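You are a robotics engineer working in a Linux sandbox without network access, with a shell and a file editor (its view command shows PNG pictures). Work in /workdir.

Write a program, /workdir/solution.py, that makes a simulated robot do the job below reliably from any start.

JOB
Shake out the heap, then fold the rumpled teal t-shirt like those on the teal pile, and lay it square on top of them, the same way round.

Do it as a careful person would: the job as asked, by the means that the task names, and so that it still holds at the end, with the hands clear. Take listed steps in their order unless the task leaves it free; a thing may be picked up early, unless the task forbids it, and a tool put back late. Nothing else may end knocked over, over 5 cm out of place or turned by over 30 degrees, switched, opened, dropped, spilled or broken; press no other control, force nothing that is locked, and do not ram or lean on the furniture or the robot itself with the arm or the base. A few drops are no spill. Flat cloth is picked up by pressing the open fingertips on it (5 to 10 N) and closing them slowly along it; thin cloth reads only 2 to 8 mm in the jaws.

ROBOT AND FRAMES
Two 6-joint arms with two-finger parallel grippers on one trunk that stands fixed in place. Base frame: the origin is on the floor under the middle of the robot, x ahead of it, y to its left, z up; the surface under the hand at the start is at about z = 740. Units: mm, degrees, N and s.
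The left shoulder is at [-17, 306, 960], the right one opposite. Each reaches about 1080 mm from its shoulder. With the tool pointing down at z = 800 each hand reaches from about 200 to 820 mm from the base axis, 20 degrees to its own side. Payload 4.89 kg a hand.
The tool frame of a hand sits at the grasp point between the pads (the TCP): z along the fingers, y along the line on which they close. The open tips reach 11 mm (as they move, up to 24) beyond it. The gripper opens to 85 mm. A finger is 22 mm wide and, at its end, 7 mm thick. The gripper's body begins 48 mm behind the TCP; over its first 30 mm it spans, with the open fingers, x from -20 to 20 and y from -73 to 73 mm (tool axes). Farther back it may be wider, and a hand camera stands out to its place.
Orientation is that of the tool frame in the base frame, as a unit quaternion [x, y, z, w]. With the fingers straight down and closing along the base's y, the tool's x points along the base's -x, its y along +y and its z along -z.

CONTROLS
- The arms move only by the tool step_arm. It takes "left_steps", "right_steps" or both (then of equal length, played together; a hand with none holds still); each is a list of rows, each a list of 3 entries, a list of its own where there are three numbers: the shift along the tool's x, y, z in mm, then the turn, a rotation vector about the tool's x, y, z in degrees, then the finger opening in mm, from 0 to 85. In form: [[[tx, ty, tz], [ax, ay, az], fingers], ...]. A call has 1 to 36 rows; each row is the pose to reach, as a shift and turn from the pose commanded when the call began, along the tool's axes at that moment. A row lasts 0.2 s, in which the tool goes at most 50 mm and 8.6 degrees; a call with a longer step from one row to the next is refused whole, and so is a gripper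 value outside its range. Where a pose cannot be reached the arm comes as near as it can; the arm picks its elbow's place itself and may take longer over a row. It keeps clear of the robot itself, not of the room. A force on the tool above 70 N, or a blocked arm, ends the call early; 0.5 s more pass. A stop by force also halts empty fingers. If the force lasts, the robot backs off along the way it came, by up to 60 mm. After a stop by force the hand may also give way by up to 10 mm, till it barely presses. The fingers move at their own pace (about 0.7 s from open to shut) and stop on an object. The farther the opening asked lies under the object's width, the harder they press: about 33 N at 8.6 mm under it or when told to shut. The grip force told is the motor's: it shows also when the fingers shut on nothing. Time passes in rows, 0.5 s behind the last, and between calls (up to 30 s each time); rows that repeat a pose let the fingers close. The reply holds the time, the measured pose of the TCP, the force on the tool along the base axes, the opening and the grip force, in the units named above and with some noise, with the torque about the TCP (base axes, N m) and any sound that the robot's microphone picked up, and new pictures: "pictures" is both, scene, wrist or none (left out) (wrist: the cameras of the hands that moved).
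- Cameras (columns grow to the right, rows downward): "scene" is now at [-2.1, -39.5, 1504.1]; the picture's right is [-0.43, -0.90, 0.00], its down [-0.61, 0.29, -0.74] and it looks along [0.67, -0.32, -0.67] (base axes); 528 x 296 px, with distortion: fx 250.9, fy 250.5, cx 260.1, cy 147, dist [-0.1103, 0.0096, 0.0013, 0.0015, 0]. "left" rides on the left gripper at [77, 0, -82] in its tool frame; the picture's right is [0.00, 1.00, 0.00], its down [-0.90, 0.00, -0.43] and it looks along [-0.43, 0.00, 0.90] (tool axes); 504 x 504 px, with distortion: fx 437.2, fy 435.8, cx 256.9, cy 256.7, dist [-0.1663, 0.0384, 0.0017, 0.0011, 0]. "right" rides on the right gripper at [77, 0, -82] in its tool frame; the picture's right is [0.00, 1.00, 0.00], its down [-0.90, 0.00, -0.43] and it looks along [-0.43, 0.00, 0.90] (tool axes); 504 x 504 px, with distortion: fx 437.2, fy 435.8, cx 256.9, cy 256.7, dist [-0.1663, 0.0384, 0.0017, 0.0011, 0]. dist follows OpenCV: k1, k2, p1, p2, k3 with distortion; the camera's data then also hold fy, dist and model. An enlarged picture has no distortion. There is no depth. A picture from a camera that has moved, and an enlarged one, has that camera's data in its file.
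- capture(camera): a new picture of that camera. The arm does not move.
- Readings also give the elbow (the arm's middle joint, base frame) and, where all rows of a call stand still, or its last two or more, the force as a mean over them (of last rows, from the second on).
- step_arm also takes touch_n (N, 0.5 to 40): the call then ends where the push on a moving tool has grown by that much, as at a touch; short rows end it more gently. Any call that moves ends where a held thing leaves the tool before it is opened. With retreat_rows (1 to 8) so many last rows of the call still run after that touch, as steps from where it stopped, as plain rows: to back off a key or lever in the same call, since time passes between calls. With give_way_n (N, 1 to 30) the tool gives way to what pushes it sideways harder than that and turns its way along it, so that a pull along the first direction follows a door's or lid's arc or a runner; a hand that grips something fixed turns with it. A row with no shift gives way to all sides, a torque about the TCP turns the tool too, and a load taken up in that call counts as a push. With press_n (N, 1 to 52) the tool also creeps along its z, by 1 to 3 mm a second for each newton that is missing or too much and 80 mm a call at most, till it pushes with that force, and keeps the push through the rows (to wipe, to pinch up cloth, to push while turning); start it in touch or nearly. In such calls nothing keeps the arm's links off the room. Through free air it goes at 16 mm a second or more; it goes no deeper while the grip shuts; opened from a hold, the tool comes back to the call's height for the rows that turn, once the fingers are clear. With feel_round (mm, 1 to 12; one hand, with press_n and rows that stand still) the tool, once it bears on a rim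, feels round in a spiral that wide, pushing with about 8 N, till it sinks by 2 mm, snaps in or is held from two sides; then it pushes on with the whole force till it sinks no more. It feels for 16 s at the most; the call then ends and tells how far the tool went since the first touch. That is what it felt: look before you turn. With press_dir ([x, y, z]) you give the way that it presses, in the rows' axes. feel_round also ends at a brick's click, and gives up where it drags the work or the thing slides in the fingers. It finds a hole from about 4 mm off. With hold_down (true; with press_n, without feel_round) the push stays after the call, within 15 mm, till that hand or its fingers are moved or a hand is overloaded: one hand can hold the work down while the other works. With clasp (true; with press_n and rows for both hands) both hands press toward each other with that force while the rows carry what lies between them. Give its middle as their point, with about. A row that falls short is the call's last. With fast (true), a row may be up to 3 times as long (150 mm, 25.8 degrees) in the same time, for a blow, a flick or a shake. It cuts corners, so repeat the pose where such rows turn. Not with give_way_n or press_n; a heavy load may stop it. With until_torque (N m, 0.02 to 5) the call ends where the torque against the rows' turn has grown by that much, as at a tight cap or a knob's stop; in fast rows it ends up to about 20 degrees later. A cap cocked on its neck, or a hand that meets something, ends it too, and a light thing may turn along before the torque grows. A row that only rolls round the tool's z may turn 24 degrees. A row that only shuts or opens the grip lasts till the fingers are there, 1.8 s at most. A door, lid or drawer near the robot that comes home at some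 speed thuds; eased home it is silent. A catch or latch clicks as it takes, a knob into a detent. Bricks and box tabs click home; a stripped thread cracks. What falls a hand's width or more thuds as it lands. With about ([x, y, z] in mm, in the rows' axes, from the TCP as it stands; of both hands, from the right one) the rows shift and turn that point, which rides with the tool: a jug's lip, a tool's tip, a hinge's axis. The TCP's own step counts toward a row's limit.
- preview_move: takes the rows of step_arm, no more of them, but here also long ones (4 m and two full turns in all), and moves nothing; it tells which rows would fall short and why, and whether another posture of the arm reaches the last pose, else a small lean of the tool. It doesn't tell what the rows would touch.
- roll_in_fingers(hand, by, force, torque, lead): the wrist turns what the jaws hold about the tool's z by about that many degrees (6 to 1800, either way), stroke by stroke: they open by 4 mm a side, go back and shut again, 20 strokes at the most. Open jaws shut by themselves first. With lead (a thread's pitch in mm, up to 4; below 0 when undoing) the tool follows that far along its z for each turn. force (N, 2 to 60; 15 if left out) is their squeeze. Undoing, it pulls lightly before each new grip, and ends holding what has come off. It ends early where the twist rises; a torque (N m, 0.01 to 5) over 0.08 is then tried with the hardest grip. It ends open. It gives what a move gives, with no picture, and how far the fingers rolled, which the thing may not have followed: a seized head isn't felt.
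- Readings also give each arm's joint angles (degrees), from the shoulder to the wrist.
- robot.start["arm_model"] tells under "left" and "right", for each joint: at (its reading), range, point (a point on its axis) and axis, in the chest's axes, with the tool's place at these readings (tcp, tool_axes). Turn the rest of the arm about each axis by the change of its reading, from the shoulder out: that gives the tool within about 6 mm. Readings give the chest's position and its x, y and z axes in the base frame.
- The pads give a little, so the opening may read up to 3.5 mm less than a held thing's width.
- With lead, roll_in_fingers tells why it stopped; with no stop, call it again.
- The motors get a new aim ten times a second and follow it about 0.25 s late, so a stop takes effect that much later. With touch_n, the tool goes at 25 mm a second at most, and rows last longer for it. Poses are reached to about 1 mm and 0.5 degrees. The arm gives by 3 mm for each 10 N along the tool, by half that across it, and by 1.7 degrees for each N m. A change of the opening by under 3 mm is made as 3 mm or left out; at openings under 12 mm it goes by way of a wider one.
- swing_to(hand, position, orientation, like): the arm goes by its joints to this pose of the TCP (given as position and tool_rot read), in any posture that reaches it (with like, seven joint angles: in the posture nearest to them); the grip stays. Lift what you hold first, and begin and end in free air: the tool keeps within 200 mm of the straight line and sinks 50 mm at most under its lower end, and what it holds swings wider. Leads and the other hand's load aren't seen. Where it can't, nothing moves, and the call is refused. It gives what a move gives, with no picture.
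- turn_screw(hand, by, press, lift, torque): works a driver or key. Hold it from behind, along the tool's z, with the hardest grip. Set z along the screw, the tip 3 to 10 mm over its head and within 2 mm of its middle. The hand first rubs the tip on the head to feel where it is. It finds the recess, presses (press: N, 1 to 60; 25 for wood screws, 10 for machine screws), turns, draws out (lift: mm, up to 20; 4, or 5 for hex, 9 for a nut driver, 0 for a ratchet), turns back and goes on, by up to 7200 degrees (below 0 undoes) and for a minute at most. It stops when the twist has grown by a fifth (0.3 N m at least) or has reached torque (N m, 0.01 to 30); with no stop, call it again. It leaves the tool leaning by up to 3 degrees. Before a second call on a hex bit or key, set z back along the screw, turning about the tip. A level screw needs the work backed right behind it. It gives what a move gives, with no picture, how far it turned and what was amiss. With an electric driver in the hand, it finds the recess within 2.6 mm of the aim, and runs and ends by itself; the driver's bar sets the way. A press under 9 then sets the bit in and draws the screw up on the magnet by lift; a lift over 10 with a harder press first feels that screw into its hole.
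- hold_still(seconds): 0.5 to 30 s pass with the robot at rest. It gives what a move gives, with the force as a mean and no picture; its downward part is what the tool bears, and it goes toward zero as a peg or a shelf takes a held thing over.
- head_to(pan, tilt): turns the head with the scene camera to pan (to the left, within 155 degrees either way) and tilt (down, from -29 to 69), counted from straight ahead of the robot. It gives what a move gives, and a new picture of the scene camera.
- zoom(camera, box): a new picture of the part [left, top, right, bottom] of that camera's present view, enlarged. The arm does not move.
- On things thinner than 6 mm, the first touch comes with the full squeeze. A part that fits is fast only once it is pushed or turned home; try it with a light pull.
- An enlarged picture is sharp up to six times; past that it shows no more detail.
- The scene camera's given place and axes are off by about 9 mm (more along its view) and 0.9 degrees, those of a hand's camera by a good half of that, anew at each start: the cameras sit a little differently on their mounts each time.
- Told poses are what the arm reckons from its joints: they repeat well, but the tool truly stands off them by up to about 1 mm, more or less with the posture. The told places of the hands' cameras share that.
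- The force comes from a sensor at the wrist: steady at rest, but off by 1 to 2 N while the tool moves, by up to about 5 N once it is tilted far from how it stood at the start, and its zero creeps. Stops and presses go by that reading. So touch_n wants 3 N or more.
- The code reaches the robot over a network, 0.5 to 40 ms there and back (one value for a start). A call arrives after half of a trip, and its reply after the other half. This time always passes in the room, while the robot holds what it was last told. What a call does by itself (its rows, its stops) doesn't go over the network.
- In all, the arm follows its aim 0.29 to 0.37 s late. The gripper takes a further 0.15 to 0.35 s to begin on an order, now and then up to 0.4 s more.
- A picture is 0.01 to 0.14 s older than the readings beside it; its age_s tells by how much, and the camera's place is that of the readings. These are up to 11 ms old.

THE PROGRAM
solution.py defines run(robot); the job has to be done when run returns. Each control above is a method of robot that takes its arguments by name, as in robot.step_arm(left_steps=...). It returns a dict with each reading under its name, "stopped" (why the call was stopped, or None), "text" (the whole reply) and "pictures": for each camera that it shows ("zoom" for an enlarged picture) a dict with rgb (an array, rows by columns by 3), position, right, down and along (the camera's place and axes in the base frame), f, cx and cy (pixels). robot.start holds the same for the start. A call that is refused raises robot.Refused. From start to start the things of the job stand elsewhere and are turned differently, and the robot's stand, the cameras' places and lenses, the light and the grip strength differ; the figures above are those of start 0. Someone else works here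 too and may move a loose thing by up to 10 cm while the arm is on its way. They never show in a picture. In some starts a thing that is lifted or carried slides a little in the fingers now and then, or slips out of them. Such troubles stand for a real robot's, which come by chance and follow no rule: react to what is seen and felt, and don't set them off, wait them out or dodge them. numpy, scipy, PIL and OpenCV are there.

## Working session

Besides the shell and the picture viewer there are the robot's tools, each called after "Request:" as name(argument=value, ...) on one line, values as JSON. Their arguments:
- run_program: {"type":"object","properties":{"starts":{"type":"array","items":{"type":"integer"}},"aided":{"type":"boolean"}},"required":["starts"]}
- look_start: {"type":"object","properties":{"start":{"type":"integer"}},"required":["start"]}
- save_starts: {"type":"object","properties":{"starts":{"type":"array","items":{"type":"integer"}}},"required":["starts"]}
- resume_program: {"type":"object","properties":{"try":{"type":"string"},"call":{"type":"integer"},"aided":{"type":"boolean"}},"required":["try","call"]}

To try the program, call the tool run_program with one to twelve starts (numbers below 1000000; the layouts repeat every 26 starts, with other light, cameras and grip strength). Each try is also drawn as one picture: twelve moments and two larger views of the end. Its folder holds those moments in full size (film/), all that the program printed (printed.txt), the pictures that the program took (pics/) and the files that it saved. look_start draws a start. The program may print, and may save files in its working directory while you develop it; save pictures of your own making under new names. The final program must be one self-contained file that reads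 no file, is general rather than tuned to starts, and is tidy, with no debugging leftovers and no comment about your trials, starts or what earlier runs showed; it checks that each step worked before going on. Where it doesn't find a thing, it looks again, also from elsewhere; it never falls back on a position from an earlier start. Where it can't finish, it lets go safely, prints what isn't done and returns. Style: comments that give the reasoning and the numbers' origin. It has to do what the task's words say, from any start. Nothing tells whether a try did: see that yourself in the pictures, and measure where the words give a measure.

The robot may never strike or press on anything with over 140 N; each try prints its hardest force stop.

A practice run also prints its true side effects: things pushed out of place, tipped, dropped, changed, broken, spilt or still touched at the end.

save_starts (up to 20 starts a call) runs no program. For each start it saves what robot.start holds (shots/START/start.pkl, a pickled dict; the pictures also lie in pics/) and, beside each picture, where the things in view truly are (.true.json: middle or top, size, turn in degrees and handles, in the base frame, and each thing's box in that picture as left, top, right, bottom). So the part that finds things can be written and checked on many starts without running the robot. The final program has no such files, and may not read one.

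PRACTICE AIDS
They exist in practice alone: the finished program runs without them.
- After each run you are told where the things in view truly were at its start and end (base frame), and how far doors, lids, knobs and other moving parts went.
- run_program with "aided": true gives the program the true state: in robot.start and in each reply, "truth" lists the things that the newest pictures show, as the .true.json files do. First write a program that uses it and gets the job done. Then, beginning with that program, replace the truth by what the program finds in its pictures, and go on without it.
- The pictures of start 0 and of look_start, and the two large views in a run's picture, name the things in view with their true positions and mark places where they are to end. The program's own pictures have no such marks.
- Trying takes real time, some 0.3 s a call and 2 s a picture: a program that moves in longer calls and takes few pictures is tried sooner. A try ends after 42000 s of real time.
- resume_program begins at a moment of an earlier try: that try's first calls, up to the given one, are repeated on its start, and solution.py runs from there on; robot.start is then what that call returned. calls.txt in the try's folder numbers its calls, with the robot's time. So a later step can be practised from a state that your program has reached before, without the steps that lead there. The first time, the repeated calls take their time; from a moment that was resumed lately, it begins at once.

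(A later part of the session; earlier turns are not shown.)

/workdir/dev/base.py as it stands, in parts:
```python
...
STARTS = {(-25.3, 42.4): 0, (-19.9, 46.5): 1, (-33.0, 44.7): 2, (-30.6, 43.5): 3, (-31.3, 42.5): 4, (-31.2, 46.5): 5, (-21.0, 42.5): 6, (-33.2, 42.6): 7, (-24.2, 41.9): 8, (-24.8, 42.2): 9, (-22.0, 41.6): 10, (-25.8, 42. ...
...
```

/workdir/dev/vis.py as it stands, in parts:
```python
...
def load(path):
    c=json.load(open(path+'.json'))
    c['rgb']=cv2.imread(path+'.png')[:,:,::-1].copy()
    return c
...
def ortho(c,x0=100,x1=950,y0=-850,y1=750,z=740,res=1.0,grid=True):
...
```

View /workdir/view/a.png

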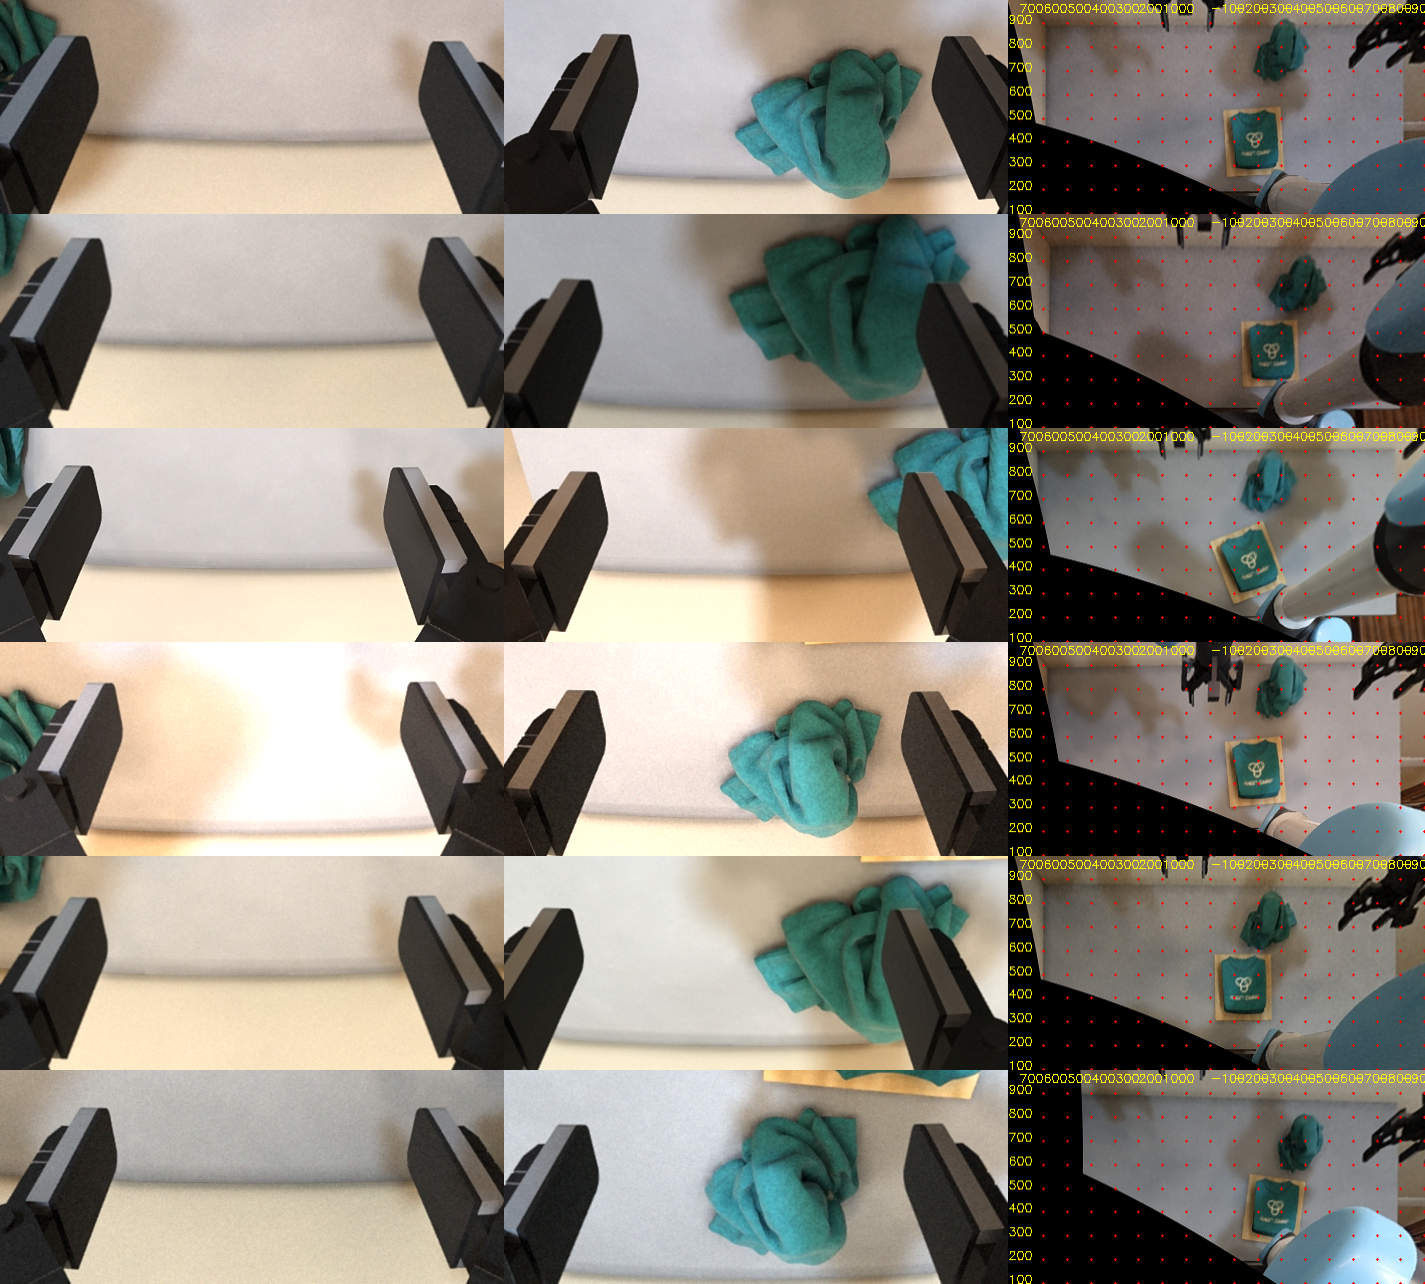

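```bash
cd /workdir; cat > dev/fing.py <<'E'
import sys,glob,pickle; sys.path.insert(0,'dev')
from vis import *
def rays(c,uv):
    K=np.array([[c['f'],0,c['cx']],[0,c.get('fy',c['f']),c['cy']],[0,0,1]])
    return cv2.undistortPoints(np.asarray(uv,float).reshape(-1,1,2),K,np.array(c.get('dist',[0]*5),float)).reshape(-1,2)
def feats(p):
    rgb=cv2.GaussianBlur(p['rgb'].astype(np.float32),(0,0),0.8)
    v=rgb.max(2); t=(rgb[...,1]-rgb[...,0])/(rgb[...,1]+rgb[...,0]+10)
    bg=np.median(v[200:290]); 
    dark=((v<0.5*bg)&(t<0.15)).astype(np.uint8); dark[:290]=0
    dark=cv2.morphologyEx(dark,cv2.MORPH_OPEN,np.ones((5,5),np.uint8))
    n,lab=cv2.connectedComponents(dark)
    out=[]
    for side,sl in ((1,np.s_[440:,:60]),(-1,np.s_[440:,-60:])):
        l=np.bincount(lab[sl].ravel())[1:].argmax()+1
        vv,uu=np.nonzero(lab==l); r=rays(p,np.c_[uu,vv])
        out+=[side*np.sort(side*r[:,0])[-8],np.sort(r[:,1])[5]]
    return out,np.median(t[t>0.2]) if (t>0.2).sum()>500 else 0,np.percentile(t[:290],[5,50]),bg
F=[]
for s in list(range(28))+[52]:
    d=pickle.load(open(f'shots/{s}/start.pkl','rb'))
    for h in ('left','right'):
        f,tm,tb,bg=feats(d['pictures'][h]); F.append(f+[tm,*tb,bg])
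F=np.array(F); np.set_printoptions(precision=4,suppress=True,linewidth=150)
G=np.c_[(F[:,0]+F[:,2])/2,(F[:,2]-F[:,0])/2,(F[:,1]+F[:,3])/2,F[:,3]-F[:,1],F[:,4:]]
for k in (0,1): print(G[k::2].mean(0),np.median(G[k::2],0),'\n',G[k::2].std(0),'\n',G[k::2].min(0),'\n',G[k::2].max(0))
print(np.sort(F[:,4]))
for P in ([-11,42.5,11],[11,42.5,11]):
    q=np.array(P)-[77,0,-82]; z=q@[-.43,0,.903]; print(q[1]/z,q@[-.903,0,-.43]/z,z)
E
python3 dev/fing.py
```

```text
[ -0.0034   0.3537   0.1816   0.0004   0.3417  -0.0782  -0.0059 135.5954] [  0.001    0.3512   0.1733  -0.0001   0.3778  -0.0827  -0.0109 134.6698] 
 [ 0.0257  0.019   0.0271  0.0058  0.1179  0.0296  0.0152 18.0739] 
 [-0.0529  0.3283  0.1362 -0.0079  0.     -0.1353 -0.0334 94.4955] 
 [  0.0676   0.402    0.2507   0.0208   0.4375   0.0011   0.0285 172.6028]
[  0.0041   0.3642   0.1959  -0.001    0.3537  -0.0773   0.003  141.7665] [ -0.0031   0.3635   0.1954   0.0002   0.3518  -0.0794   0.007  139.2804] 
 [ 0.0319  0.0204  0.0314  0.0042  0.0199  0.0212  0.0156 18.3738] 
 [ -0.0717   0.3291   0.145   -0.013    0.3083  -0.111   -0.0296 104.9069] 
 [  0.0614   0.4265   0.2668   0.0049   0.4014  -0.0297   0.0432 209.2712]
[0.     0.     0.     0.3083 0.3166 0.3308 0.3323 0.3342 0.3343 0.3351 0.3358 0.34   0.3434 0.3448 0.3452 0.3458 0.3492 0.3498 0.3508 0.3518 0.3553
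 0.3553 0.36   0.3626 0.3627 0.3629 0.3633 0.3634 0.3641 0.3653 0.3662 0.3685 0.3687 0.369  0.37   0.3702 0.3707 0.3715 0.3727 0.3749 0.3778 0.3785
 0.379  0.3793 0.3818 0.3849 0.3859 0.3875 0.3913 0.3939 0.3946 0.3978 0.4014 0.4015 0.4023 0.4101 0.4142 0.4375]
0.348878253802773 0.3240381221320155 121.819
0.37825185343408185 0.17451205510907006 112.359
```

```bash
cd /workdir; cat > dev/p1_vision.py <<'E'
"""Shake out a rumpled t-shirt, fold it like those on the pile and lay it on top of them.

Plan
  1. Take the heap by two corners, pull it taut, shake it and lay it down: the hem comes free.
  2. Take the hem by its corners and lay the shirt out on its face, collar toward the robot.
  3. Fold both sides in to the width of the pile, then the hem up to the shoulders.
  4. Take the packet by its fold and draw it onto the pile, which turns the collar side up.
Each step begins with a look at what the last one left. Units: mm, degrees, N; base frame.
"""
import cv2
import numpy as np
from scipy.optimize import least_squares
from scipy.spatial.transform import Rotation as Rot

HANDS = ('left', 'right')
SIDE = {'left': 1, 'right': -1}          # sign of y on each hand's side
UP = np.array([0.0, 0.0, 1.0])

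# The work place, measured in the scene camera's picture: a table in the corner of a room.
TABLE = 740.0
TABLE_AREA = (190, 890, -890, 590)       # x from, x to (back wall), y from, y to (left wall)

# The garment, measured lying flat.
SHIRT_WIDTH = 320.0
SHIRT_LENGTH = 428.0                     # hem to collar
ARMPIT = 255.0                           # from the hem
CUFF_SPAN = 480.0


class Setback(Exception):
    """A step did not work; the shirt has to be looked at afresh."""


def unit(degrees):
    return np.array([np.cos(np.radians(degrees)), np.sin(np.radians(degrees))])


def bearing(v):
    return float(np.degrees(np.arctan2(v[1], v[0])))


def wrap(degrees):
    return (degrees + 180) % 360 - 180


def leftward(v):
    return np.array([-v[1], v[0]])


# ------------------------------------------------------------------------------------ seeing

class Camera:
    """One picture with its lens and its pose, corrected by the mount's error if that is known."""

    def __init__(self, pic, mount=None, clear_rows=None):
        self.rgb = pic['rgb']
        self.lens = np.array([[pic['f'], 0, pic['cx']], [0, pic.get('fy', pic['f']), pic['cy']], [0, 0, 1]])
        self.dist = np.array(pic.get('dist', [0] * 5), float)
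        self.axes = np.array([pic['right'], pic['down'], pic['along']], float).T
        self.place = np.array(pic['position'], float)
        self.rows = clear_rows or len(self.rgb)      # below these, a hand camera sees its fingers
        if mount is not None:
            self.place = self.place + self.axes @ mount[:3]
            self.axes = self.axes @ Rot.from_rotvec(mount[3:], degrees=True).as_matrix()

    def pixels(self, points):
        """Columns and rows of base points; off the picture for those behind or far aside."""
        q = (points - self.place) @ self.axes
        x, y = q[..., 0] / np.maximum(q[..., 2], 1), q[..., 1] / np.maximum(q[..., 2], 1)
        k1, k2, p1, p2, _ = self.dist
        r2 = x * x + y * y
        gain = 1 + k1 * r2 + k2 * r2 * r2
        u = self.lens[0, 2] + self.lens[0, 0] * (x * gain + 2 * p1 * x * y + p2 * (r2 + 2 * x * x))
        v = self.lens[1, 2] + self.lens[1, 1] * (y * gain + 2 * p2 * x * y + p1 * (r2 + 2 * y * y))
        return np.where(r2 < 2.5, u, -9).astype(np.float32), np.where(r2 < 2.5, v, -9).astype(np.float32)

    def slopes(self, pixels):
        """Right and down per unit of depth for these pixels, free of distortion."""
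        return cv2.undistortPoints(np.asarray(pixels, float).reshape(-1, 1, 2), self.lens, self.dist)[:, 0]

    def behind(self, points, z):
        """Where the lines of sight through these points meet the level z."""
        d = points - self.place
        return (self.place + d * (z - self.place[2]) / d[..., 2:])[..., :2]


def tealness(rgb):
    """Green over red, which shade hardly changes: 0.3 to 0.45 on the cloth, about 0 on the table."""
    rgb = rgb.astype(np.float32)
    return (rgb[..., 1] - rgb[..., 0]) / (rgb[..., 1] + rgb[..., 0] + 10)


TEAL = 0.17                              # half way between table and cloth


def find_mount(pic):
    """How a hand camera sits on its mount (shift, turn), from where it sees its own open fingers.

    Returns that and the number of rows above the fingers, or None if they don't stand out.
    """
    cam = Camera(pic)
    rgb = cv2.GaussianBlur(cam.rgb, (0, 0), 0.8)
    light = rgb.max(axis=2)
    dark = (light < 0.5 * np.median(light[200:290])) & (tealness(rgb) < TEAL)
    dark[:290] = False                   # the fingertips show at about row 335, give or take 35
    count, labels = cv2.connectedComponents(cv2.morphologyEx(dark.astype(np.uint8), cv2.MORPH_OPEN, np.ones((5, 5))))
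    seen, top = [], len(rgb)
    for side, corner in ((-1, labels[440:, :60]), (1, labels[440:, -60:])):
        if not corner.any():
            return None
        rows, cols = np.nonzero(labels == np.bincount(corner[corner > 0]).argmax())
        slopes = cam.slopes(np.c_[cols, rows])
        seen += [side * np.sort(side * slopes[:, 0])[7], np.sort(slopes[:, 1])[5]]
        top = min(top, rows.min())
    # Innermost and topmost point of either fingertip in the camera's axes, from the gripper's size.
    tips = np.array([[-43.3, 36, 120.6], [-46, 21.2, 112.4], [43.3, 36, 120.6], [46, 21.2, 112.4]])

    def misfit(m):
        q = (tips - m[:3]) @ Rot.from_rotvec(m[3:], degrees=True).as_matrix()
        expected = np.array([q[0, 0], q[1, 1], q[2, 0], q[3, 1]]) / q[:, 2]
        # Weighed by a pixel's worth of slope, and by how far off a mount is said to be.
        return np.r_[(expected - seen) / 0.002, m / [3, 3, 5, 0.3, 0.3, 0.3]]

    fit = least_squares(misfit, np.zeros(6))
    return (fit.x, int(top) - 6) if fit.cost < 15 else None


class Shape:
    """A patch of teal seen from above: its outline (anticlockwise, a point each mm) and its print."""

    def __init__(self, outline, print_points, whole):
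        self.outline = outline
        self.print = print_points        # one point for each square mm of the white print
        self.whole = whole               # False if it runs out of the pictures
        moments = cv2.moments(outline.astype(np.float32))
        self.area = moments['m00']
        self.middle = np.array([moments['m10'], moments['m01']]) / self.area

    def bend(self, reach):
        """At each point: the inner angle between chords of that reach, and the way inward."""
        ahead = np.roll(self.outline, -reach, axis=0) - self.outline
        back = np.roll(self.outline, reach, axis=0) - self.outline
        start = np.degrees(np.arctan2(ahead[:, 1], ahead[:, 0]))
        inner = (np.degrees(np.arctan2(back[:, 1], back[:, 0])) - start) % 360
        return inner, wrap(start + inner / 2)

    def corners(self, widest=130):
        """Corners as dicts: index, place, way inward, angle, and angle at the very tip."""
        inner, inward = self.bend(22)
        tip, _ = self.bend(7)
        both = inner + tip
        best = np.min([np.roll(both, k) for k in range(-20, 21)], axis=0)
        return [dict(index=i, place=self.outline[i], inward=inward[i], angle=inner[i], tip=tip[i])
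                for i in np.nonzero((both == best) & (inner < widest))[0]]


def shapes(cams, area, z, hide=None, least=2500):
    """The teal patches (largest first) within area = (x from, to, y from, to), taken to lie at z.

    Each spot is read from the camera that looks down on it most steeply. hide lists the corners
    of something solid, the pile, whose picture is left out.
    """
    xs, ys = np.arange(area[0], area[1], dtype=float), np.arange(area[2], area[3], dtype=float)
    grid = np.dstack([*np.meshgrid(xs, ys), np.full((len(ys), len(xs)), float(z))])
    origin = np.array([xs[0], ys[0]])
    teal, steepest = np.zeros(grid.shape[:2], np.float32), np.zeros(grid.shape[:2])
    light = teal.copy()
    for cam in cams:
        u, v = cam.pixels(grid)
        steep = (cam.place[2] - z) / np.linalg.norm(grid - cam.place, axis=2)
        use = (u > 1) & (u < cam.rgb.shape[1] - 2) & (v > 1) & (v < cam.rows - 2) & (steep > steepest)
        rgb = cv2.GaussianBlur(cv2.remap(cam.rgb, u, v, cv2.INTER_LINEAR, borderMode=cv2.BORDER_REPLICATE), (0, 0), 1.0)
        view = tealness(rgb)
        if hide is not None:
            cv2.fillConvexPoly(view, cv2.convexHull((cam.behind(hide, z) - origin).astype(np.int32)), 0)
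        teal[use], light[use], steepest[use] = view[use], rgb[..., 0][use], steep[use]
    unseen = cv2.dilate(np.pad(steepest[1:-1, 1:-1] == 0, 1, constant_values=True).astype(np.uint8), np.ones((5, 5))) > 0
    mask = cv2.morphologyEx((teal > TEAL).astype(np.uint8), cv2.MORPH_OPEN, np.ones((3, 3)))
    mask = cv2.morphologyEx(mask, cv2.MORPH_CLOSE, np.ones((3, 3)))
    found = []
    for contour in cv2.findContours(mask, cv2.RETR_EXTERNAL, cv2.CHAIN_APPROX_NONE)[0]:
        if cv2.contourArea(contour) < least:
            continue
        inside = cv2.drawContours(np.zeros_like(mask), [contour], 0, 1, -1) > 0
        if np.median(teal[inside]) < 0.26:           # the robot's pale blue caps stay under this
            continue
        points = contour[:, 0].astype(float)
        if cv2.contourArea(contour, oriented=True) < 0:
            points = points[::-1]
        points = np.mean([np.roll(points, k, axis=0) for k in range(-2, 3)], axis=0)
        run = np.r_[0, np.cumsum(np.linalg.norm(np.diff(points, axis=0), axis=1))]
        outline = np.c_[[np.interp(np.arange(run[-1]), run, points[:, k]) for k in (0, 1)]].T + origin
        white = inside & (teal < TEAL) & (light > 2 * np.median(light[inside]))
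        white &= cv2.erode(inside.astype(np.uint8), np.ones((7, 7))) > 0
        found.append(Shape(outline, np.argwhere(white)[:, ::-1] + origin, not (inside & unseen).any()))
    return sorted(found, key=lambda shape: -shape.area)


def around(xy, half):
    """The part of the table within half a side of xy (a little more where cloth stands up before a wall)."""
    return (int(max(xy[0] - half, TABLE_AREA[0] - 20)), int(min(xy[0] + half, TABLE_AREA[1] + 40)),
            int(max(xy[1] - half, TABLE_AREA[2])), int(min(xy[1] + half, TABLE_AREA[3] + 20)))
E
cat > dev/t1.py <<'E'
import sys,glob,pickle,json; sys.path.insert(0,'dev')
import vis
exec(open('dev/p1_vision.py').read())
np.set_printoptions(precision=1,suppress=True,linewidth=150)
ims=[]
for s in (0,5,4,7,12,21):
    d=pickle.load(open(f'shots/{s}/start.pkl','rb'))
    m,rows=find_mount(d['pictures']['right'])
    T=[t for t in json.load(open(f'shots/{s}/pics/000_scene.true.json'))['things'] if t['name']=='teal t-shirt'][0]
    c=np.array(T['centre'][:2]);th=bearing(np.array(T['neck'][:2])-c)+22.2
    Rz=Rot.from_euler('z',th,degrees=True).as_matrix()[:2,:2]
    p=vis.load(f'runs/007_start{s}/pics/002_right'); cam=Camera(p,m)
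    S=shapes([cam],around(c,200),742)[0]
    print(s,m,rows,round(th))
    for k in S.corners(): print('   ',(k['place']-c)@Rz,round(wrap(k['inward']-th)),round(k['angle']),round(k['tip']))
    p['position']=cam.place;p['right'],p['down'],p['along']=cam.axes.T
    im=vis.ortho(p,c[0]-150,c[0]+150,c[1]-160,c[1]+160,742,0.6,False)
    f=lambda q:(int((c[1]+160-q[1])/.6),int((c[0]+150-q[0])/.6))
    for q in S.outline[::2]: im[min(499,max(0,f(q)[1])),min(533,max(0,f(q)[0]))]=(0,255,255)
    for k in S.corners(): cv2.line(im,f(k['place']),f(k['place']+20*unit(k['inward'])),(0,0,255),2)
    for q in T['corners']: cv2.circle(im,f(q),3,(255,0,255),-1)
    ims.append(im[:500,:533])
cv2.imwrite('view/a.png',np.vstack([np.hstack(ims[:3]),np.hstack(ims[3:])]))
print([s for s in range(28) for h in HANDS if find_mount(pickle.load(open(f'shots/{s}/start.pkl','rb'))['pictures'][h]) is None])
E
python3 dev/t1.py
```

```text
0 [-6.7  2.3 -3.7 -0.1 -0.2 -0.2] 319 0
    [  35.9 -123. ] 83 102 121
    [101.8 -68.9] 173 99 119
    [ 99.7 -25.3] -174 117 147
    [-60.7 105.4] -64 108 126
    [-95.4  64. ] -15 93 132
    [-100.     9.9] 11 126 160
    [-27.  -98.6] 70 125 145
5 [-4.   2.4 -6.2 -0.1 -0.1 -0.1] 317 24
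    [  35.4 -126.4] 80 102 119
    [101.  -75.7] 172 96 119
    [ 95.8 -24.8] -114 19 60
    [41.7 77.3] -131 128 156
    [-60.2 104.1] -67 105 114
    [-95.6  61. ] -14 90 134
4 [-6.8  0.4  2.9 -0.  -0.1  0.1] 330 -16
    [108.6 -70.7] 171 102 119
    [106.9 -23.6] -162 106 148
    [-52.1 103.5] -66 110 122
    [-87.9  62.2] -14 93 137
    [-92.4   6.1] 15 124 155
    [ -21.5 -100.6] 71 123 145
    [  39.7 -124.7] 78 103 122
7 [-1.   1.  -4.5 -0.  -0.1 -0.2] 323 9
    [  33.2 -123.1] 81 103 120
    [ 99.6 -71.8] 171 97 123
    [-59.  108.9] -69 106 117
    [-95.5  65.7] -15 92 138
    [-100.9   13.2] 7 129 160
12 [ 2.2 -2.1 -0.7  0.   0.1  0.1] 338 20
    [  36.4 -123.8] 83 106 126
    [101.3 -72.1] 172 97 124
    [-62.2 108. ] -65 107 118
    [-97.8  63.8] -14 91 133
21 [-0.1  3.2  0.4 -0.1 -0.  -0.1] 318 -11
    [  39.6 -123.5] 82 103 121
    [106.1 -68.8] 173 100 122
    [104.3 -24.9] -174 121 150
    [-57.  105.5] -65 107 119
    [-92.1  61.8] -11 97 137
    [-96.5   8.7] 11 125 156
    [-24.4 -99.1] 69 123 146
[]
```

View /workdir/view/a.png

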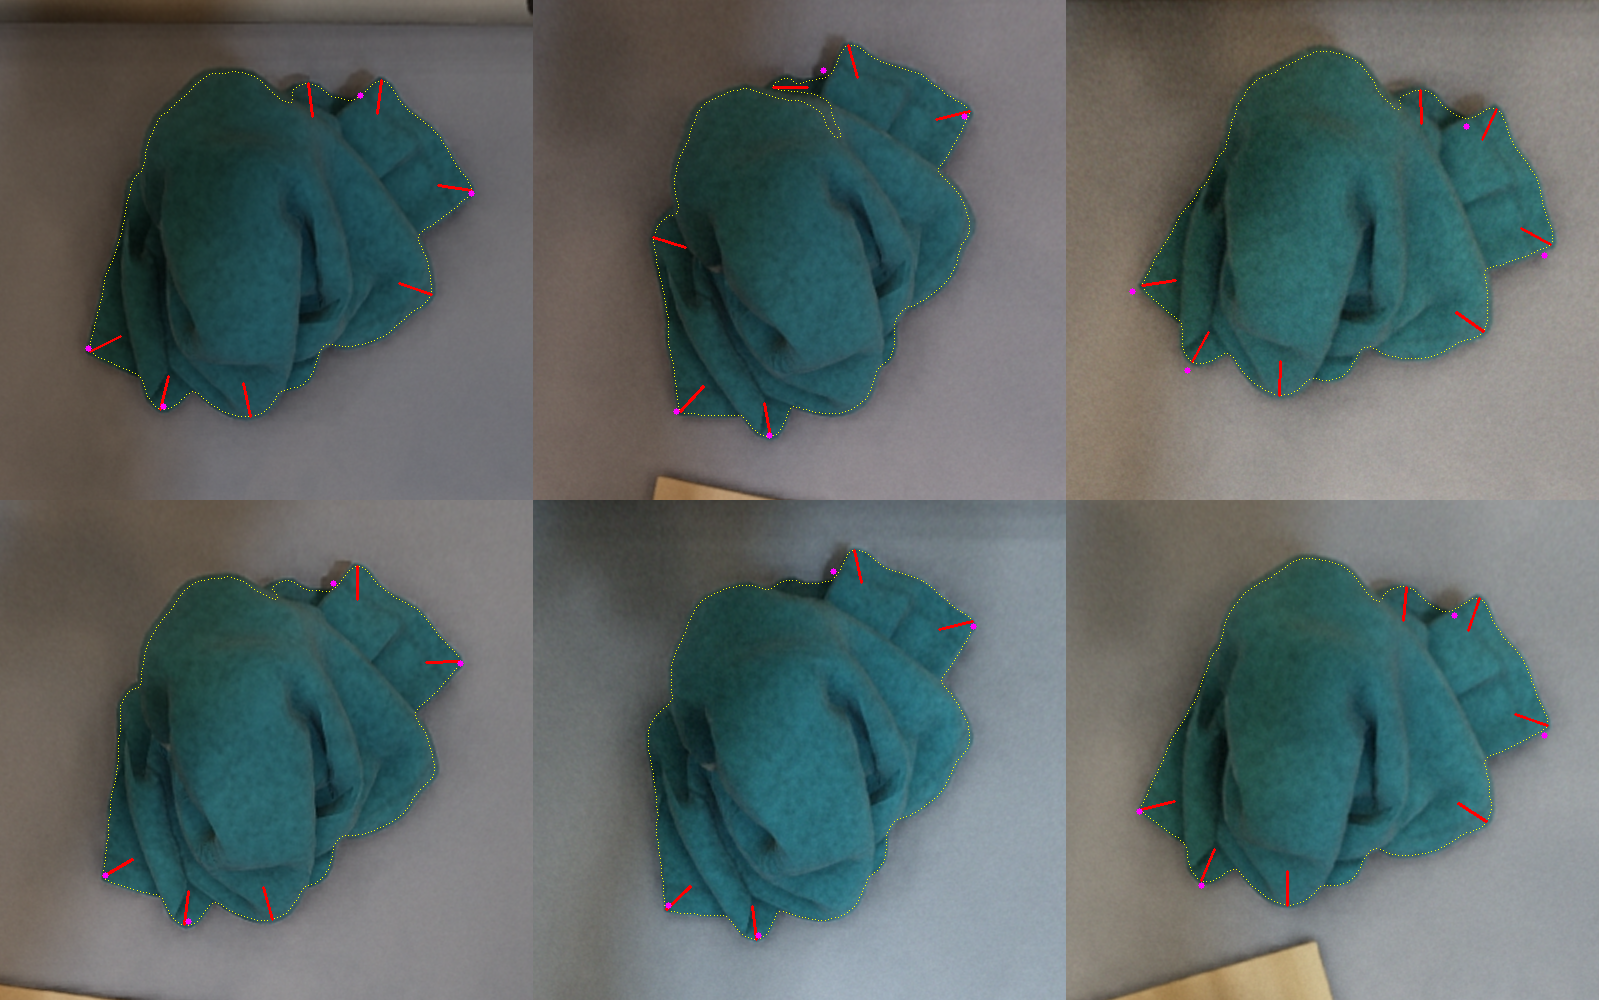

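```bash
cd /workdir; python3 - <<'E'
s=open('dev/p1_vision.py').read()
i=s.index('TEAL = 0.17'); j=s.index('class Shape:')
s=s[:i]+'''TEAL = 0.14                              # under half way: the cloth pales at its rounded edges

# Innermost and topmost point of either open fingertip in a hand camera's axes, from the gripper's size.
FINGERTIPS = np.array([[-43.3, 36, 120.6], [-46, 21.2, 112.4], [43.3, 36, 120.6], [46, 21.2, 112.4]])
MOUNT_PLAY = np.array([3, 3, 5, 0.35, 0.35, 0.35])   # how far off a hand camera is said to sit
PIXEL = 0.0023                           # one pixel of a hand camera as a slope


def see_fingertips(pic):
    """The slopes at which the open fingertips show, and the rows above them; None if unclear."""
    cam = Camera(pic)
    rgb = cv2.GaussianBlur(cam.rgb, (0, 0), 0.8)
    light = rgb.max(axis=2)
    dark = (light < 0.5 * np.median(light[200:290])) & (tealness(rgb) < TEAL)
    dark[:290] = False                   # the tips show at about row 335, give or take 35
    labels = cv2.connectedComponents(cv2.morphologyEx(dark.astype(np.uint8), cv2.MORPH_OPEN, np.ones((5, 5))))[1]
    seen, top = [], len(rgb)
    for side, corner in ((-1, labels[440:, :60]), (1, labels[440:, -60:])):
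        if not corner.any():
            return None
        rows, cols = np.nonzero(labels == np.bincount(corner[corner > 0]).argmax())
        slopes = cam.slopes(np.c_[cols, rows])
        seen += [side * np.sort(side * slopes[:, 0])[7], np.sort(slopes[:, 1])[5]]
        top = min(top, rows.min())
    return np.array(seen), int(top) - 6


def mount_misfit(mount, seen):
    """How badly a mount error (shift, turn) explains the fingertips, and how unlikely it is."""
    q = (FINGERTIPS - mount[:3]) @ Rot.from_rotvec(mount[3:], degrees=True).as_matrix()
    expected = np.array([q[0, 0], q[1, 1], q[2, 0], q[3, 1]]) / q[:, 2]
    return np.r_[(expected - seen) / (1.5 * PIXEL), mount / MOUNT_PLAY]


'''+s[j:]
i=s.index('def shapes('); j=s.index("    mask = cv2.morphologyEx((teal > TEAL)")
s=s[:i]+'''def top_view(cams, area, z, hide=None):
    """Maps of area = (x from, to, y from, to) at the level z, a pixel to the mm: tealness, red, seen.

    Each spot is read from the camera that looks down on it most steeply. hide lists the corners
    of something solid, the pile, whose picture is left out.
    """
    xs, ys = np.arange(area[0], area[1], dtype=np.float32), np.arange(area[2], area[3], dtype=np.float32)
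    grid = np.dstack([*np.meshgrid(xs, ys), np.full((len(ys), len(xs)), z, np.float32)])
    teal, red, steepest = np.zeros((3, len(ys), len(xs)), np.float32)
    for cam in cams:
        u, v = cam.pixels(grid)
        steep = (cam.place[2] - z) / np.linalg.norm(grid - cam.place, axis=2)
        use = (u > 1) & (u < cam.rgb.shape[1] - 2) & (v > 1) & (v < cam.rows - 2) & (steep > steepest)
        rgb = cv2.GaussianBlur(cv2.remap(cam.rgb, u, v, cv2.INTER_LINEAR, borderMode=cv2.BORDER_REPLICATE), (0, 0), 1)
        view = tealness(rgb)
        if hide is not None:
            cv2.fillConvexPoly(view, cv2.convexHull((cam.behind(hide, z) - [xs[0], ys[0]]).astype(np.int32)), 0)
        teal[use], red[use], steepest[use] = view[use], rgb[..., 0][use], steep[use]
    return teal, red, steepest > 0


def shapes(cams, area, z, hide=None, least=2500):
    """The teal patches in a top view that cover at least so many square mm, the largest first."""
    teal, light, seen = top_view(cams, area, z, hide)
    origin = np.array([area[0], area[2]], float)
    unseen = cv2.erode(seen.astype(np.uint8), np.ones((5, 5)), borderValue=0) == 0
'''+s[j:]
s=s.replace("mask = cv2.morphologyEx(mask, cv2.MORPH_CLOSE, np.ones((3, 3)))","mask = cv2.morphologyEx(mask, cv2.MORPH_CLOSE, np.ones((5, 5)))")
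s+='''

class Frame:
    """Axes on the table that lie along a garment: (s, w) = toward the collar, to the left of that."""

    def __init__(self, origin, along):
        self.origin = np.asarray(origin, float)
        self.along = along / np.linalg.norm(along)
        self.across = leftward(self.along)

    def of(self, xy):
        return (np.asarray(xy) - self.origin) @ np.c_[self.along, self.across]

    def at(self, s, w):
        return self.origin + s * self.along + w * self.across


def line_fit(points):
    """Slope and offset of w over s, fitted once more without the worst fifth (puckers, stray corners)."""
    fit = np.polyfit(*points.T, 1)
    off = np.abs(np.polyval(fit, points[:, 0]) - points[:, 1])
    return np.polyfit(*points[off <= np.percentile(off, 80)].T, 1)


class Oblong:
    """A folded garment's outline as an oblong: a frame at its middle, its length and its width."""

    def __init__(self, shape, along):
        frame = Frame(shape.middle, along)
        for _ in range(3):               # turn the frame till both long edges lie evenly about it
            p = frame.of(shape.outline)
            low, high = p[:, 0].min(), p[:, 0].max()
            flanks = p[(p[:, 0] > low + 25) & (p[:, 0] < high - 45)]     # the shoulders slope over 45 mm
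            left, right = line_fit(flanks[flanks[:, 1] > 0]), line_fit(flanks[flanks[:, 1] < 0])
            slope, offset = (left + right) / 2
            frame = Frame(frame.at((low + high) / 2, offset), frame.along + slope * frame.across)
        p = frame.of(shape.outline)
        self.shape, self.frame = shape, frame
        self.length, self.width = np.ptp(p[:, 0]), left[1] - right[1]
        self.taper = (left[0] - right[0]) * self.length      # wider at the collar by so much
        self.overhang = np.abs(p[:, 1]).max() - self.width / 2
        self.fill = shape.area / (self.length * self.width)

    def end(self, sign, w):
        """s of the outline at the collar end (+1) or the other one (-1), at about w."""
        p = self.frame.of(self.shape.outline)
        p = p[sign * p[:, 0] > 0]
        return float(np.median(p[np.argsort(np.abs(p[:, 1] - w))[:20], 0]))

    def __str__(self):
        return '%.0f x %.0f mm at (%.0f, %.0f), turned %.1f, taper %.0f, overhang %.0f, fill %.2f' % (
            self.width, self.length, *self.frame.origin, bearing(self.frame.along), self.taper, self.overhang, self.fill)


def find_hem(shape):
    """The two corners of the hem, in the outline's order, or None.

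    The hem is the one straight edge of the body's width from which two straight sides run off at
    right angles; at the top the sleeves spoil that.
    """
    best, count = None, len(shape.outline)
    corners = shape.corners(135)
    for a in corners:
        for b in corners:
            chord = b['place'] - a['place']
            width, between = np.linalg.norm(chord), (b['index'] - a['index']) % count
            if not 0.82 * SHIRT_WIDTH < width < 1.1 * SHIRT_WIDTH or between > 1.25 * SHIRT_WIDTH:
                continue
            p = Frame(a['place'], chord).of(np.roll(shape.outline, -a['index'], axis=0))
            sides = p[-130], p[(between + 130) % count] - [width, 0]     # half way up to the armpits
            if min(side[1] for side in sides) < 95:
                continue
            flaw = np.abs(p[:between, 1]).max() + sum(abs(side[0]) for side in sides) / 4 + abs(width - SHIRT_WIDTH) / 3
            if flaw < 55 and (best is None or flaw < best[0]):
                best = flaw, a, b
    return best and best[1:]


class Spread:
    """The shirt lying open: its frame from the middle of the hem, its measures and the corners to fold by."""

    def __init__(self, shape, hem):
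        self.shape = shape
        start = (hem[0]['place'] + hem[1]['place']) / 2
        frame = Frame(start, leftward(hem[1]['place'] - hem[0]['place']))
        p = frame.of(shape.outline)
        self.length = p[:, 0].max()
        # The collar stands 20 mm proud of the shoulders; the axis runs through its middle.
        collar = p[p[:, 0] > self.length - 16, 1]
        self.collar_width = np.ptp(collar)
        self.skew = (collar.min() + collar.max()) / 2
        body = p[(p[:, 0] > 40) & (p[:, 0] < 0.8 * ARMPIT)]
        left, right = line_fit(body[body[:, 1] > 0]), line_fit(body[body[:, 1] < 0])
        self.width = np.polyval(left - right, ARMPIT / 2)
        foot = frame.at(0, (left + right)[1] / 2)
        self.frame = Frame(foot, frame.at(self.length, self.skew) - foot)
        self.hem = {1: hem[0], -1: hem[1]}
        self.cuff = {side: outermost(shape, self.frame, side) for side in (1, -1)}
        self.sleeve = {side: side * self.frame.of(self.cuff[side]['place'])[1] - self.width / 2 for side in (1, -1)}

    def __str__(self):
        return '%.0f x %.0f mm, sleeves %.0f and %.0f, collar %.0f wide and %.0f aside, area %.0f, print %d' % (
            self.width, self.length, self.sleeve[1], self.sleeve[-1], self.collar_width, self.skew,
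            self.shape.area / 100, len(self.shape.print))


def outermost(shape, frame, side):
    """The tip of the sleeve on that side, as a corner."""
    p = frame.of(shape.outline)
    i = np.argmax(np.where(p[:, 0] > ARMPIT + 25, side * p[:, 1], -np.inf))
    return dict(index=i, place=shape.outline[i], inward=shape.bend(22)[1][i])
'''
open('dev/p1_vision.py','w').write(s)
E
cat > dev/p2_motion.py <<'E'


# ------------------------------------------------------------------------------------ moving

TIP = 24.0                               # nearly shut, the fingers end this far beyond the TCP
SHOULDER = {'left': np.array([60.0, 420, 960]), 'right': np.array([60.0, -420, 960])}   # on the first axes
ARM_SPAN = 805.0                         # upper arm and forearm are 817 long (the arm model), less a reserve


class Pose:
    """Where the fingertips are, how the hand is turned, and its opening.

    yaw is the way that the hand's camera faces (the fingers close across it); lean is the level
    way in which the fingers point, as long as they are degrees off the vertical. A pose is one
    vector, so that poses can be blended without the wrist taking a short cut over its limit.
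    """

    def __init__(self, tip, yaw, lean=(0, 0), jaw=0):
        self.v = np.array([*tip, yaw, *lean, jaw], float)
        self.tip, self.lean = self.v[:3], self.v[4:6]
        self.yaw, self.jaw = self.v[3], self.v[6]

    def but(self, xy=None, z=None, yaw=None, lean=None, jaw=None):
        return Pose([*(self.tip[:2] if xy is None else xy), self.tip[2] if z is None else z],
                    self.yaw if yaw is None else yaw, self.lean if lean is None else lean,
                    self.jaw if jaw is None else jaw)

    def raised(self, by):
        return self.but(z=self.tip[2] + by)

    def toward(self, other, part):
        v = self.v + part * (other.v - self.v)
        return Pose(v[:3], v[3], v[4:6], other.jaw)

    def rot(self):
        return (Rot.from_rotvec([self.lean[1], -self.lean[0], 0], degrees=True)
                * Rot.from_euler('z', self.yaw, degrees=True) * Rot.from_quat([0, 1, 0, 0]))

    def tcp(self):
        return self.tip - TIP * self.rot().apply(UP)


def heading(hand, xy):
    return bearing(np.asarray(xy)[:2] - SHOULDER[hand][:2])


def wrist_point(hand, pose):
    """The end of the forearm. From the arm model: the wrist's middle lies 242 mm behind the TCP,
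    134 mm inward of the arm's plane and 100 mm beyond the forearm's end."""
    along = pose.rot().apply(UP)
    middle = pose.tcp() - 242 * along - SHOULDER[hand]
    turn = bearing(middle) + SIDE[hand] * np.degrees(np.arcsin(min(1, 134 / np.hypot(*middle[:2]))))
    normal = np.r_[leftward(unit(turn)), 0]
    link = np.cross(along, normal)
    end = middle - 100 * link / np.linalg.norm(link)
    return SHOULDER[hand] + end - normal * (end @ normal)


def in_reach(hand, pose):
    """True if the arm gets there with its wrist (60 mm in radius) and hand (up to 70) clear of the walls."""
    end = wrist_point(hand, pose)
    middle = pose.tcp() - 242 * pose.rot().apply(UP)
    camera = pose.tcp() + pose.rot().apply([77, 0, -82])
    return (np.linalg.norm(end - SHOULDER[hand]) < ARM_SPAN and np.hypot(*(middle - SHOULDER[hand])[:2]) > 255
            and abs(pose.yaw - heading(hand, end)) < 165 and end[1] < TABLE_AREA[3] - 65
            and max(middle[0] + 65, pose.tip[0] + 50, camera[0] + 30) < TABLE_AREA[1]
            and max(middle[1] + 65, pose.tip[1] + 50, camera[1] + 30) < TABLE_AREA[3])


class Arms:
    """Moves the hands through poses given in the base frame."""

    def __init__(self, robot):
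        self.robot = robot
        self.reply = robot.start
        self.pose = {}
        for hand in HANDS:
            opening = self.reply[hand + '_opening']
            self.pose[hand] = self.measured(hand, heading(hand, self.reply[hand + '_position']),
                                            min(opening, 85) if opening > 15 else 0)

    def measured(self, hand, near_yaw, jaw):
        rot = Rot.from_quat(self.reply[hand + '_tool_rot'])
        along = rot.apply(UP)
        lean = np.degrees(np.arccos(np.clip(-along[2], -1, 1))) * unit(bearing(along))
        yaw = bearing((Rot.from_rotvec([-lean[1], lean[0], 0], degrees=True) * rot).apply([-1, 0, 0]))
        return Pose(self.reply[hand + '_position'] + TIP * along, near_yaw + wrap(yaw - near_yaw), lean, jaw)

    def opening(self, hand):
        return self.reply[hand + '_opening']

    def play(self, rows, look=False, **options):
        """Runs one pose a row for each hand given. Raises Setback if they don't get there."""
        count = len(next(iter(rows.values())))
        for first in range(0, count, 36):
            call = dict(options)
            for hand, poses in rows.items():
                back, tcp = self.pose[hand].rot().inv(), self.pose[hand].tcp()
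                call[hand + '_steps'] = [[back.apply(p.tcp() - tcp).tolist(), (back * p.rot()).as_rotvec(degrees=True).tolist(),
                                          float(p.jaw)] for p in poses[first:first + 36]]
            if look and first + 36 >= count:
                call['pictures'] = 'wrist'
            self.reply = self.robot.step_arm(**call)
            short = False
            for hand, poses in rows.items():
                aim = poses[first:first + 36][-1]
                jaw = self.pose[hand].jaw if self.reply['stopped'] else aim.jaw
                got = self.measured(hand, aim.yaw, jaw)
                off = np.linalg.norm(got.tip - aim.tip)
                if 'press_n' in options:             # the aim now lies deeper: 3 mm for 10 N
                    self.pose[hand] = aim.but(z=got.tip[2] - 0.3 * max(0, self.reply[hand + '_ft_force'][2]))
                else:
                    self.pose[hand] = got if self.reply['stopped'] or off > 12 else aim
                    short |= off > 12
            if self.reply['stopped'] and 'touch_n' in options:
                return
            if self.reply['stopped'] or short:
                raise Setback(self.reply['stopped'] or 'an arm fell short')

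    def move(self, paths, stride=47.0, look=False, **options):
        """Goes through each hand's poses in straight lines, the hands in step, stride mm a row at most."""
        paths = {hand: path if isinstance(path, list) else [path] for hand, path in paths.items()}
        rows, at = {hand: [] for hand in paths}, dict(self.pose)
        for goals in zip(*paths.values()):
            count = 1
            for hand, goal in zip(paths, goals):
                turn = abs(goal.yaw - at[hand].yaw), np.linalg.norm(goal.lean - at[hand].lean)
                count = max(count, np.linalg.norm(goal.tip - at[hand].tip) / stride, np.hypot(*turn) / 8)
            count = int(np.ceil(count))
            for hand, goal in zip(paths, goals):
                rows[hand] += [at[hand].toward(goal, (k + 1) / count) for k in range(count)]
                at[hand] = goal
        if look:                         # a picture may be 0.14 s old: be at rest by then
            for hand in paths:
                rows[hand].append(at[hand])
        self.play(rows, look, **options)
E
cat > dev/p3_job.py <<'E'


# ------------------------------------------------------------------------------------ the job

SURVEY_HEIGHT = 325.0                    # of the tips: the cameras are then 430 up and together see the whole shirt
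HOVER = 75.0                             # of the tips, for a close look before a pinch
PINCH_JAW = 24.0                         # gathers one small ridge, and leaves only a small pucker
PINCH_INSET = 13.0                       # from a right-angled corner: both open fingertips stand on cloth
PINCH_FORCE = 6.0
HEM_LINE = 765.0                         # x of the hem when laid out: as far as both hands reach well


class Job:
    def __init__(self, robot):
        self.robot = robot
        self.arms = Arms(robot)
        self.table = TABLE
        self.mount = {hand: np.zeros(6) for hand in HANDS}
        self.clear_rows = {hand: 295 for hand in HANDS}
        self.fingertips = {}
        self.pile = None                 # an Oblong
        self.pile_top = None
        self.lane = 150.0                # y of the middle of the shirt when laid out

    # ---- looking

    def hand_camera(self, hand):
        return Camera(self.arms.reply['pictures'][hand], self.mount[hand], self.clear_rows[hand])

    def pile_block(self, margin):
        """The corners of the pile, widened by a margin."""
        pile = self.pile
        return np.array([[*pile.frame.at(s * (pile.length / 2 + margin), w * (pile.width / 2 + margin)), z]
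                         for s in (-1, 1) for w in (-1, 1) for z in (self.table, self.pile_top + 3)])

    def over(self, xy, yaw, ahead, z):
        """The pose at height z from which xy lies so far ahead of the camera, which rides 77 mm behind the tips."""
        return Pose([*(xy - (ahead - 77) * unit(yaw)), z], yaw, jaw=PINCH_JAW)

    def scene_shapes(self, z, hide=None):
        pic = self.robot.zoom(camera='scene', box=[70, 50, 470, 275])['pictures']['zoom']
        return shapes([Camera(pic)], (TABLE_AREA[0], TABLE_AREA[1] + 100, *TABLE_AREA[2:]), z, hide)

    def stand_clear(self, look=False):
        """Both hands high and to the sides, where neither arm hides the table from the head."""
        self.arms.move({'left': Pose([450, 300, 1050], 0, jaw=85), 'right': Pose([450, -400, 1100], 0, jaw=85)}, look=look)

    def get_ready(self):
        self.robot.head_to(pan=0, tilt=50)
        for x in (450, 520, 600):        # the fingertips show best before the bare table
            self.arms.move({'left': Pose([x, 250, 1020], 0, jaw=85), 'right': Pose([x, -560, 1020], 0, jaw=85)}, look=True)
            for hand in set(HANDS) - set(self.fingertips):
                found = see_fingertips(self.arms.reply['pictures'][hand])
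                fit = found and least_squares(mount_misfit, np.zeros(6), args=(found[0],))
                if fit and fit.cost < 15:
                    self.fingertips[hand], self.clear_rows[hand] = found
                    self.mount[hand] = fit.x
            if len(self.fingertips) == 2:
                break

    def find_pile(self):
        """Finds the pile from the head, then measures it with the right hand's camera.

        Its print, seen from several sides, also gives its height and the last of the cameras' errors.
        """
        self.stand_clear()
        rough_top = self.table + 50      # a board and two folded shirts; only a first guess
        printed = [s for s in self.scene_shapes(rough_top) if len(s.print) > 300]
        if not printed:
            raise Setback('the pile is not in sight')
        pile = max(printed, key=lambda s: s.area / np.prod(cv2.minAreaRect(s.outline.astype(np.float32))[1]))
        mark = pile.print.mean(axis=0)
        views = []
        for hand, yaw, ahead, height in (('right', 0, 115, 295), ('right', 90, 60, 295), ('right', 90, 170, 295), ('left', -65, 150, 230)):
            pose = self.over(mark, yaw, ahead, rough_top + height)
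            if hand == 'left':
                self.arms.move({'right': Pose([430, -680, 1050], 60, jaw=PINCH_JAW), 'left': Pose([420, 50, 1020], yaw, jaw=PINCH_JAW)})
            if in_reach(hand, pose):
                self.arms.move({hand: pose}, look=True)
                views.append((hand, self.arms.reply['pictures'][hand]))
        self.arms.move({'left': Pose([450, 100, 1000], -45, jaw=PINCH_JAW)})
        self.pile_top = self.calibrate(views, mark, rough_top)
        self.measure_pile([Camera(pic, self.mount[hand], self.clear_rows[hand]) for hand, pic in views if hand == 'right'], mark)

    def calibrate(self, views, mark, z):
        """Fits both mounts and the print's place to all views of the print; returns its height."""
        cams = [Camera(pic, self.mount[hand], self.clear_rows[hand]) for hand, pic in views]
        x, y = mark.astype(int)
        patch = top_view(cams[:1], (x - 45, x + 46, y - 45, y + 46), z)[0]
        sights = []
        for cam, (hand, pic) in zip(cams, views):
            match = cv2.matchTemplate(top_view([cam], (x - 75, x + 76, y - 75, y + 76), z)[0], patch, cv2.TM_CCOEFF_NORMED)
            _, quality, _, shift = cv2.minMaxLoc(cv2.resize(match, None, fx=5, fy=5, interpolation=cv2.INTER_CUBIC))
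            if quality > 0.6:
                q = (np.r_[(np.array(shift) - 2) / 5 - 30 + [x, y], z] - cam.place) @ cam.axes
                sights.append((hand, pic, q[:2] / q[2]))
        if len(sights) < 3:
            raise Setback('the print on the pile could not be followed from view to view')

        def misfit(v):
            mounts = dict(zip(HANDS, v[:12].reshape(2, 6)))
            parts = [mount_misfit(mounts[h], self.fingertips[h]) if h in self.fingertips else mounts[h] / MOUNT_PLAY for h in HANDS]
            for hand, pic, slopes in sights:
                cam = Camera(pic, mounts[hand])
                q = (v[12:] - cam.place) @ cam.axes
                parts.append((q[:2] / q[2] - slopes) / PIXEL)
            return np.concatenate(parts)

        fit = least_squares(misfit, np.r_[self.mount['left'], self.mount['right'], x, y, z])
        note('calibrate', len(sights), fit.cost, fit.x.round(1))
        if fit.cost > 25:
            raise Setback('the views of the pile disagree')
        self.mount = dict(zip(HANDS, fit.x[:12].reshape(2, 6)))
        return fit.x[14]

    def measure_pile(self, cams, near):
        found = [s for s in shapes(cams, around(near, 220), self.pile_top - 8) if s.whole and len(s.print) > 300]
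        if not found:
            raise Setback('the pile is not wholly in view')
        shape = min(found, key=lambda s: np.linalg.norm(s.middle - near))
        box = cv2.boxPoints(cv2.minAreaRect(shape.outline.astype(np.float32)))
        pile = Oblong(shape, max(box[1] - box[0], box[2] - box[1], key=np.linalg.norm).astype(float))
        # The line of text, wider than the emblem above it, is on the side away from the collar.
        s, w = pile.frame.of(shape.print).T
        middle = (s.min() + s.max()) / 2
        if np.std(w[s > middle]) > np.std(w[s < middle]):
            pile = Oblong(shape, -pile.frame.along)
        self.pile = pile
        note('pile', pile, self.pile_top, 'print', pile.frame.of(shape.print).mean(axis=0), np.percentile(pile.frame.of(shape.print), [1, 99], axis=0).ravel())
        # The right sleeve is to lie 25 mm clear of the pile, the left hand to keep off the wall.
        self.lane = float(np.clip(self.pile_block(25)[:, 1].max() + CUFF_SPAN / 2, 140, 180))

    def shirt_in(self, cams, near, half=330, z=3):
        found = shapes(cams, around(near, half), self.table + z, self.pile_block(8))
        return found[0] if found else None

    def survey_poses(self, xy):
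        return {hand: self.over(xy, -90 * SIDE[hand], 240, self.table + SURVEY_HEIGHT) for hand in HANDS}

    def survey(self, xy, z=3):
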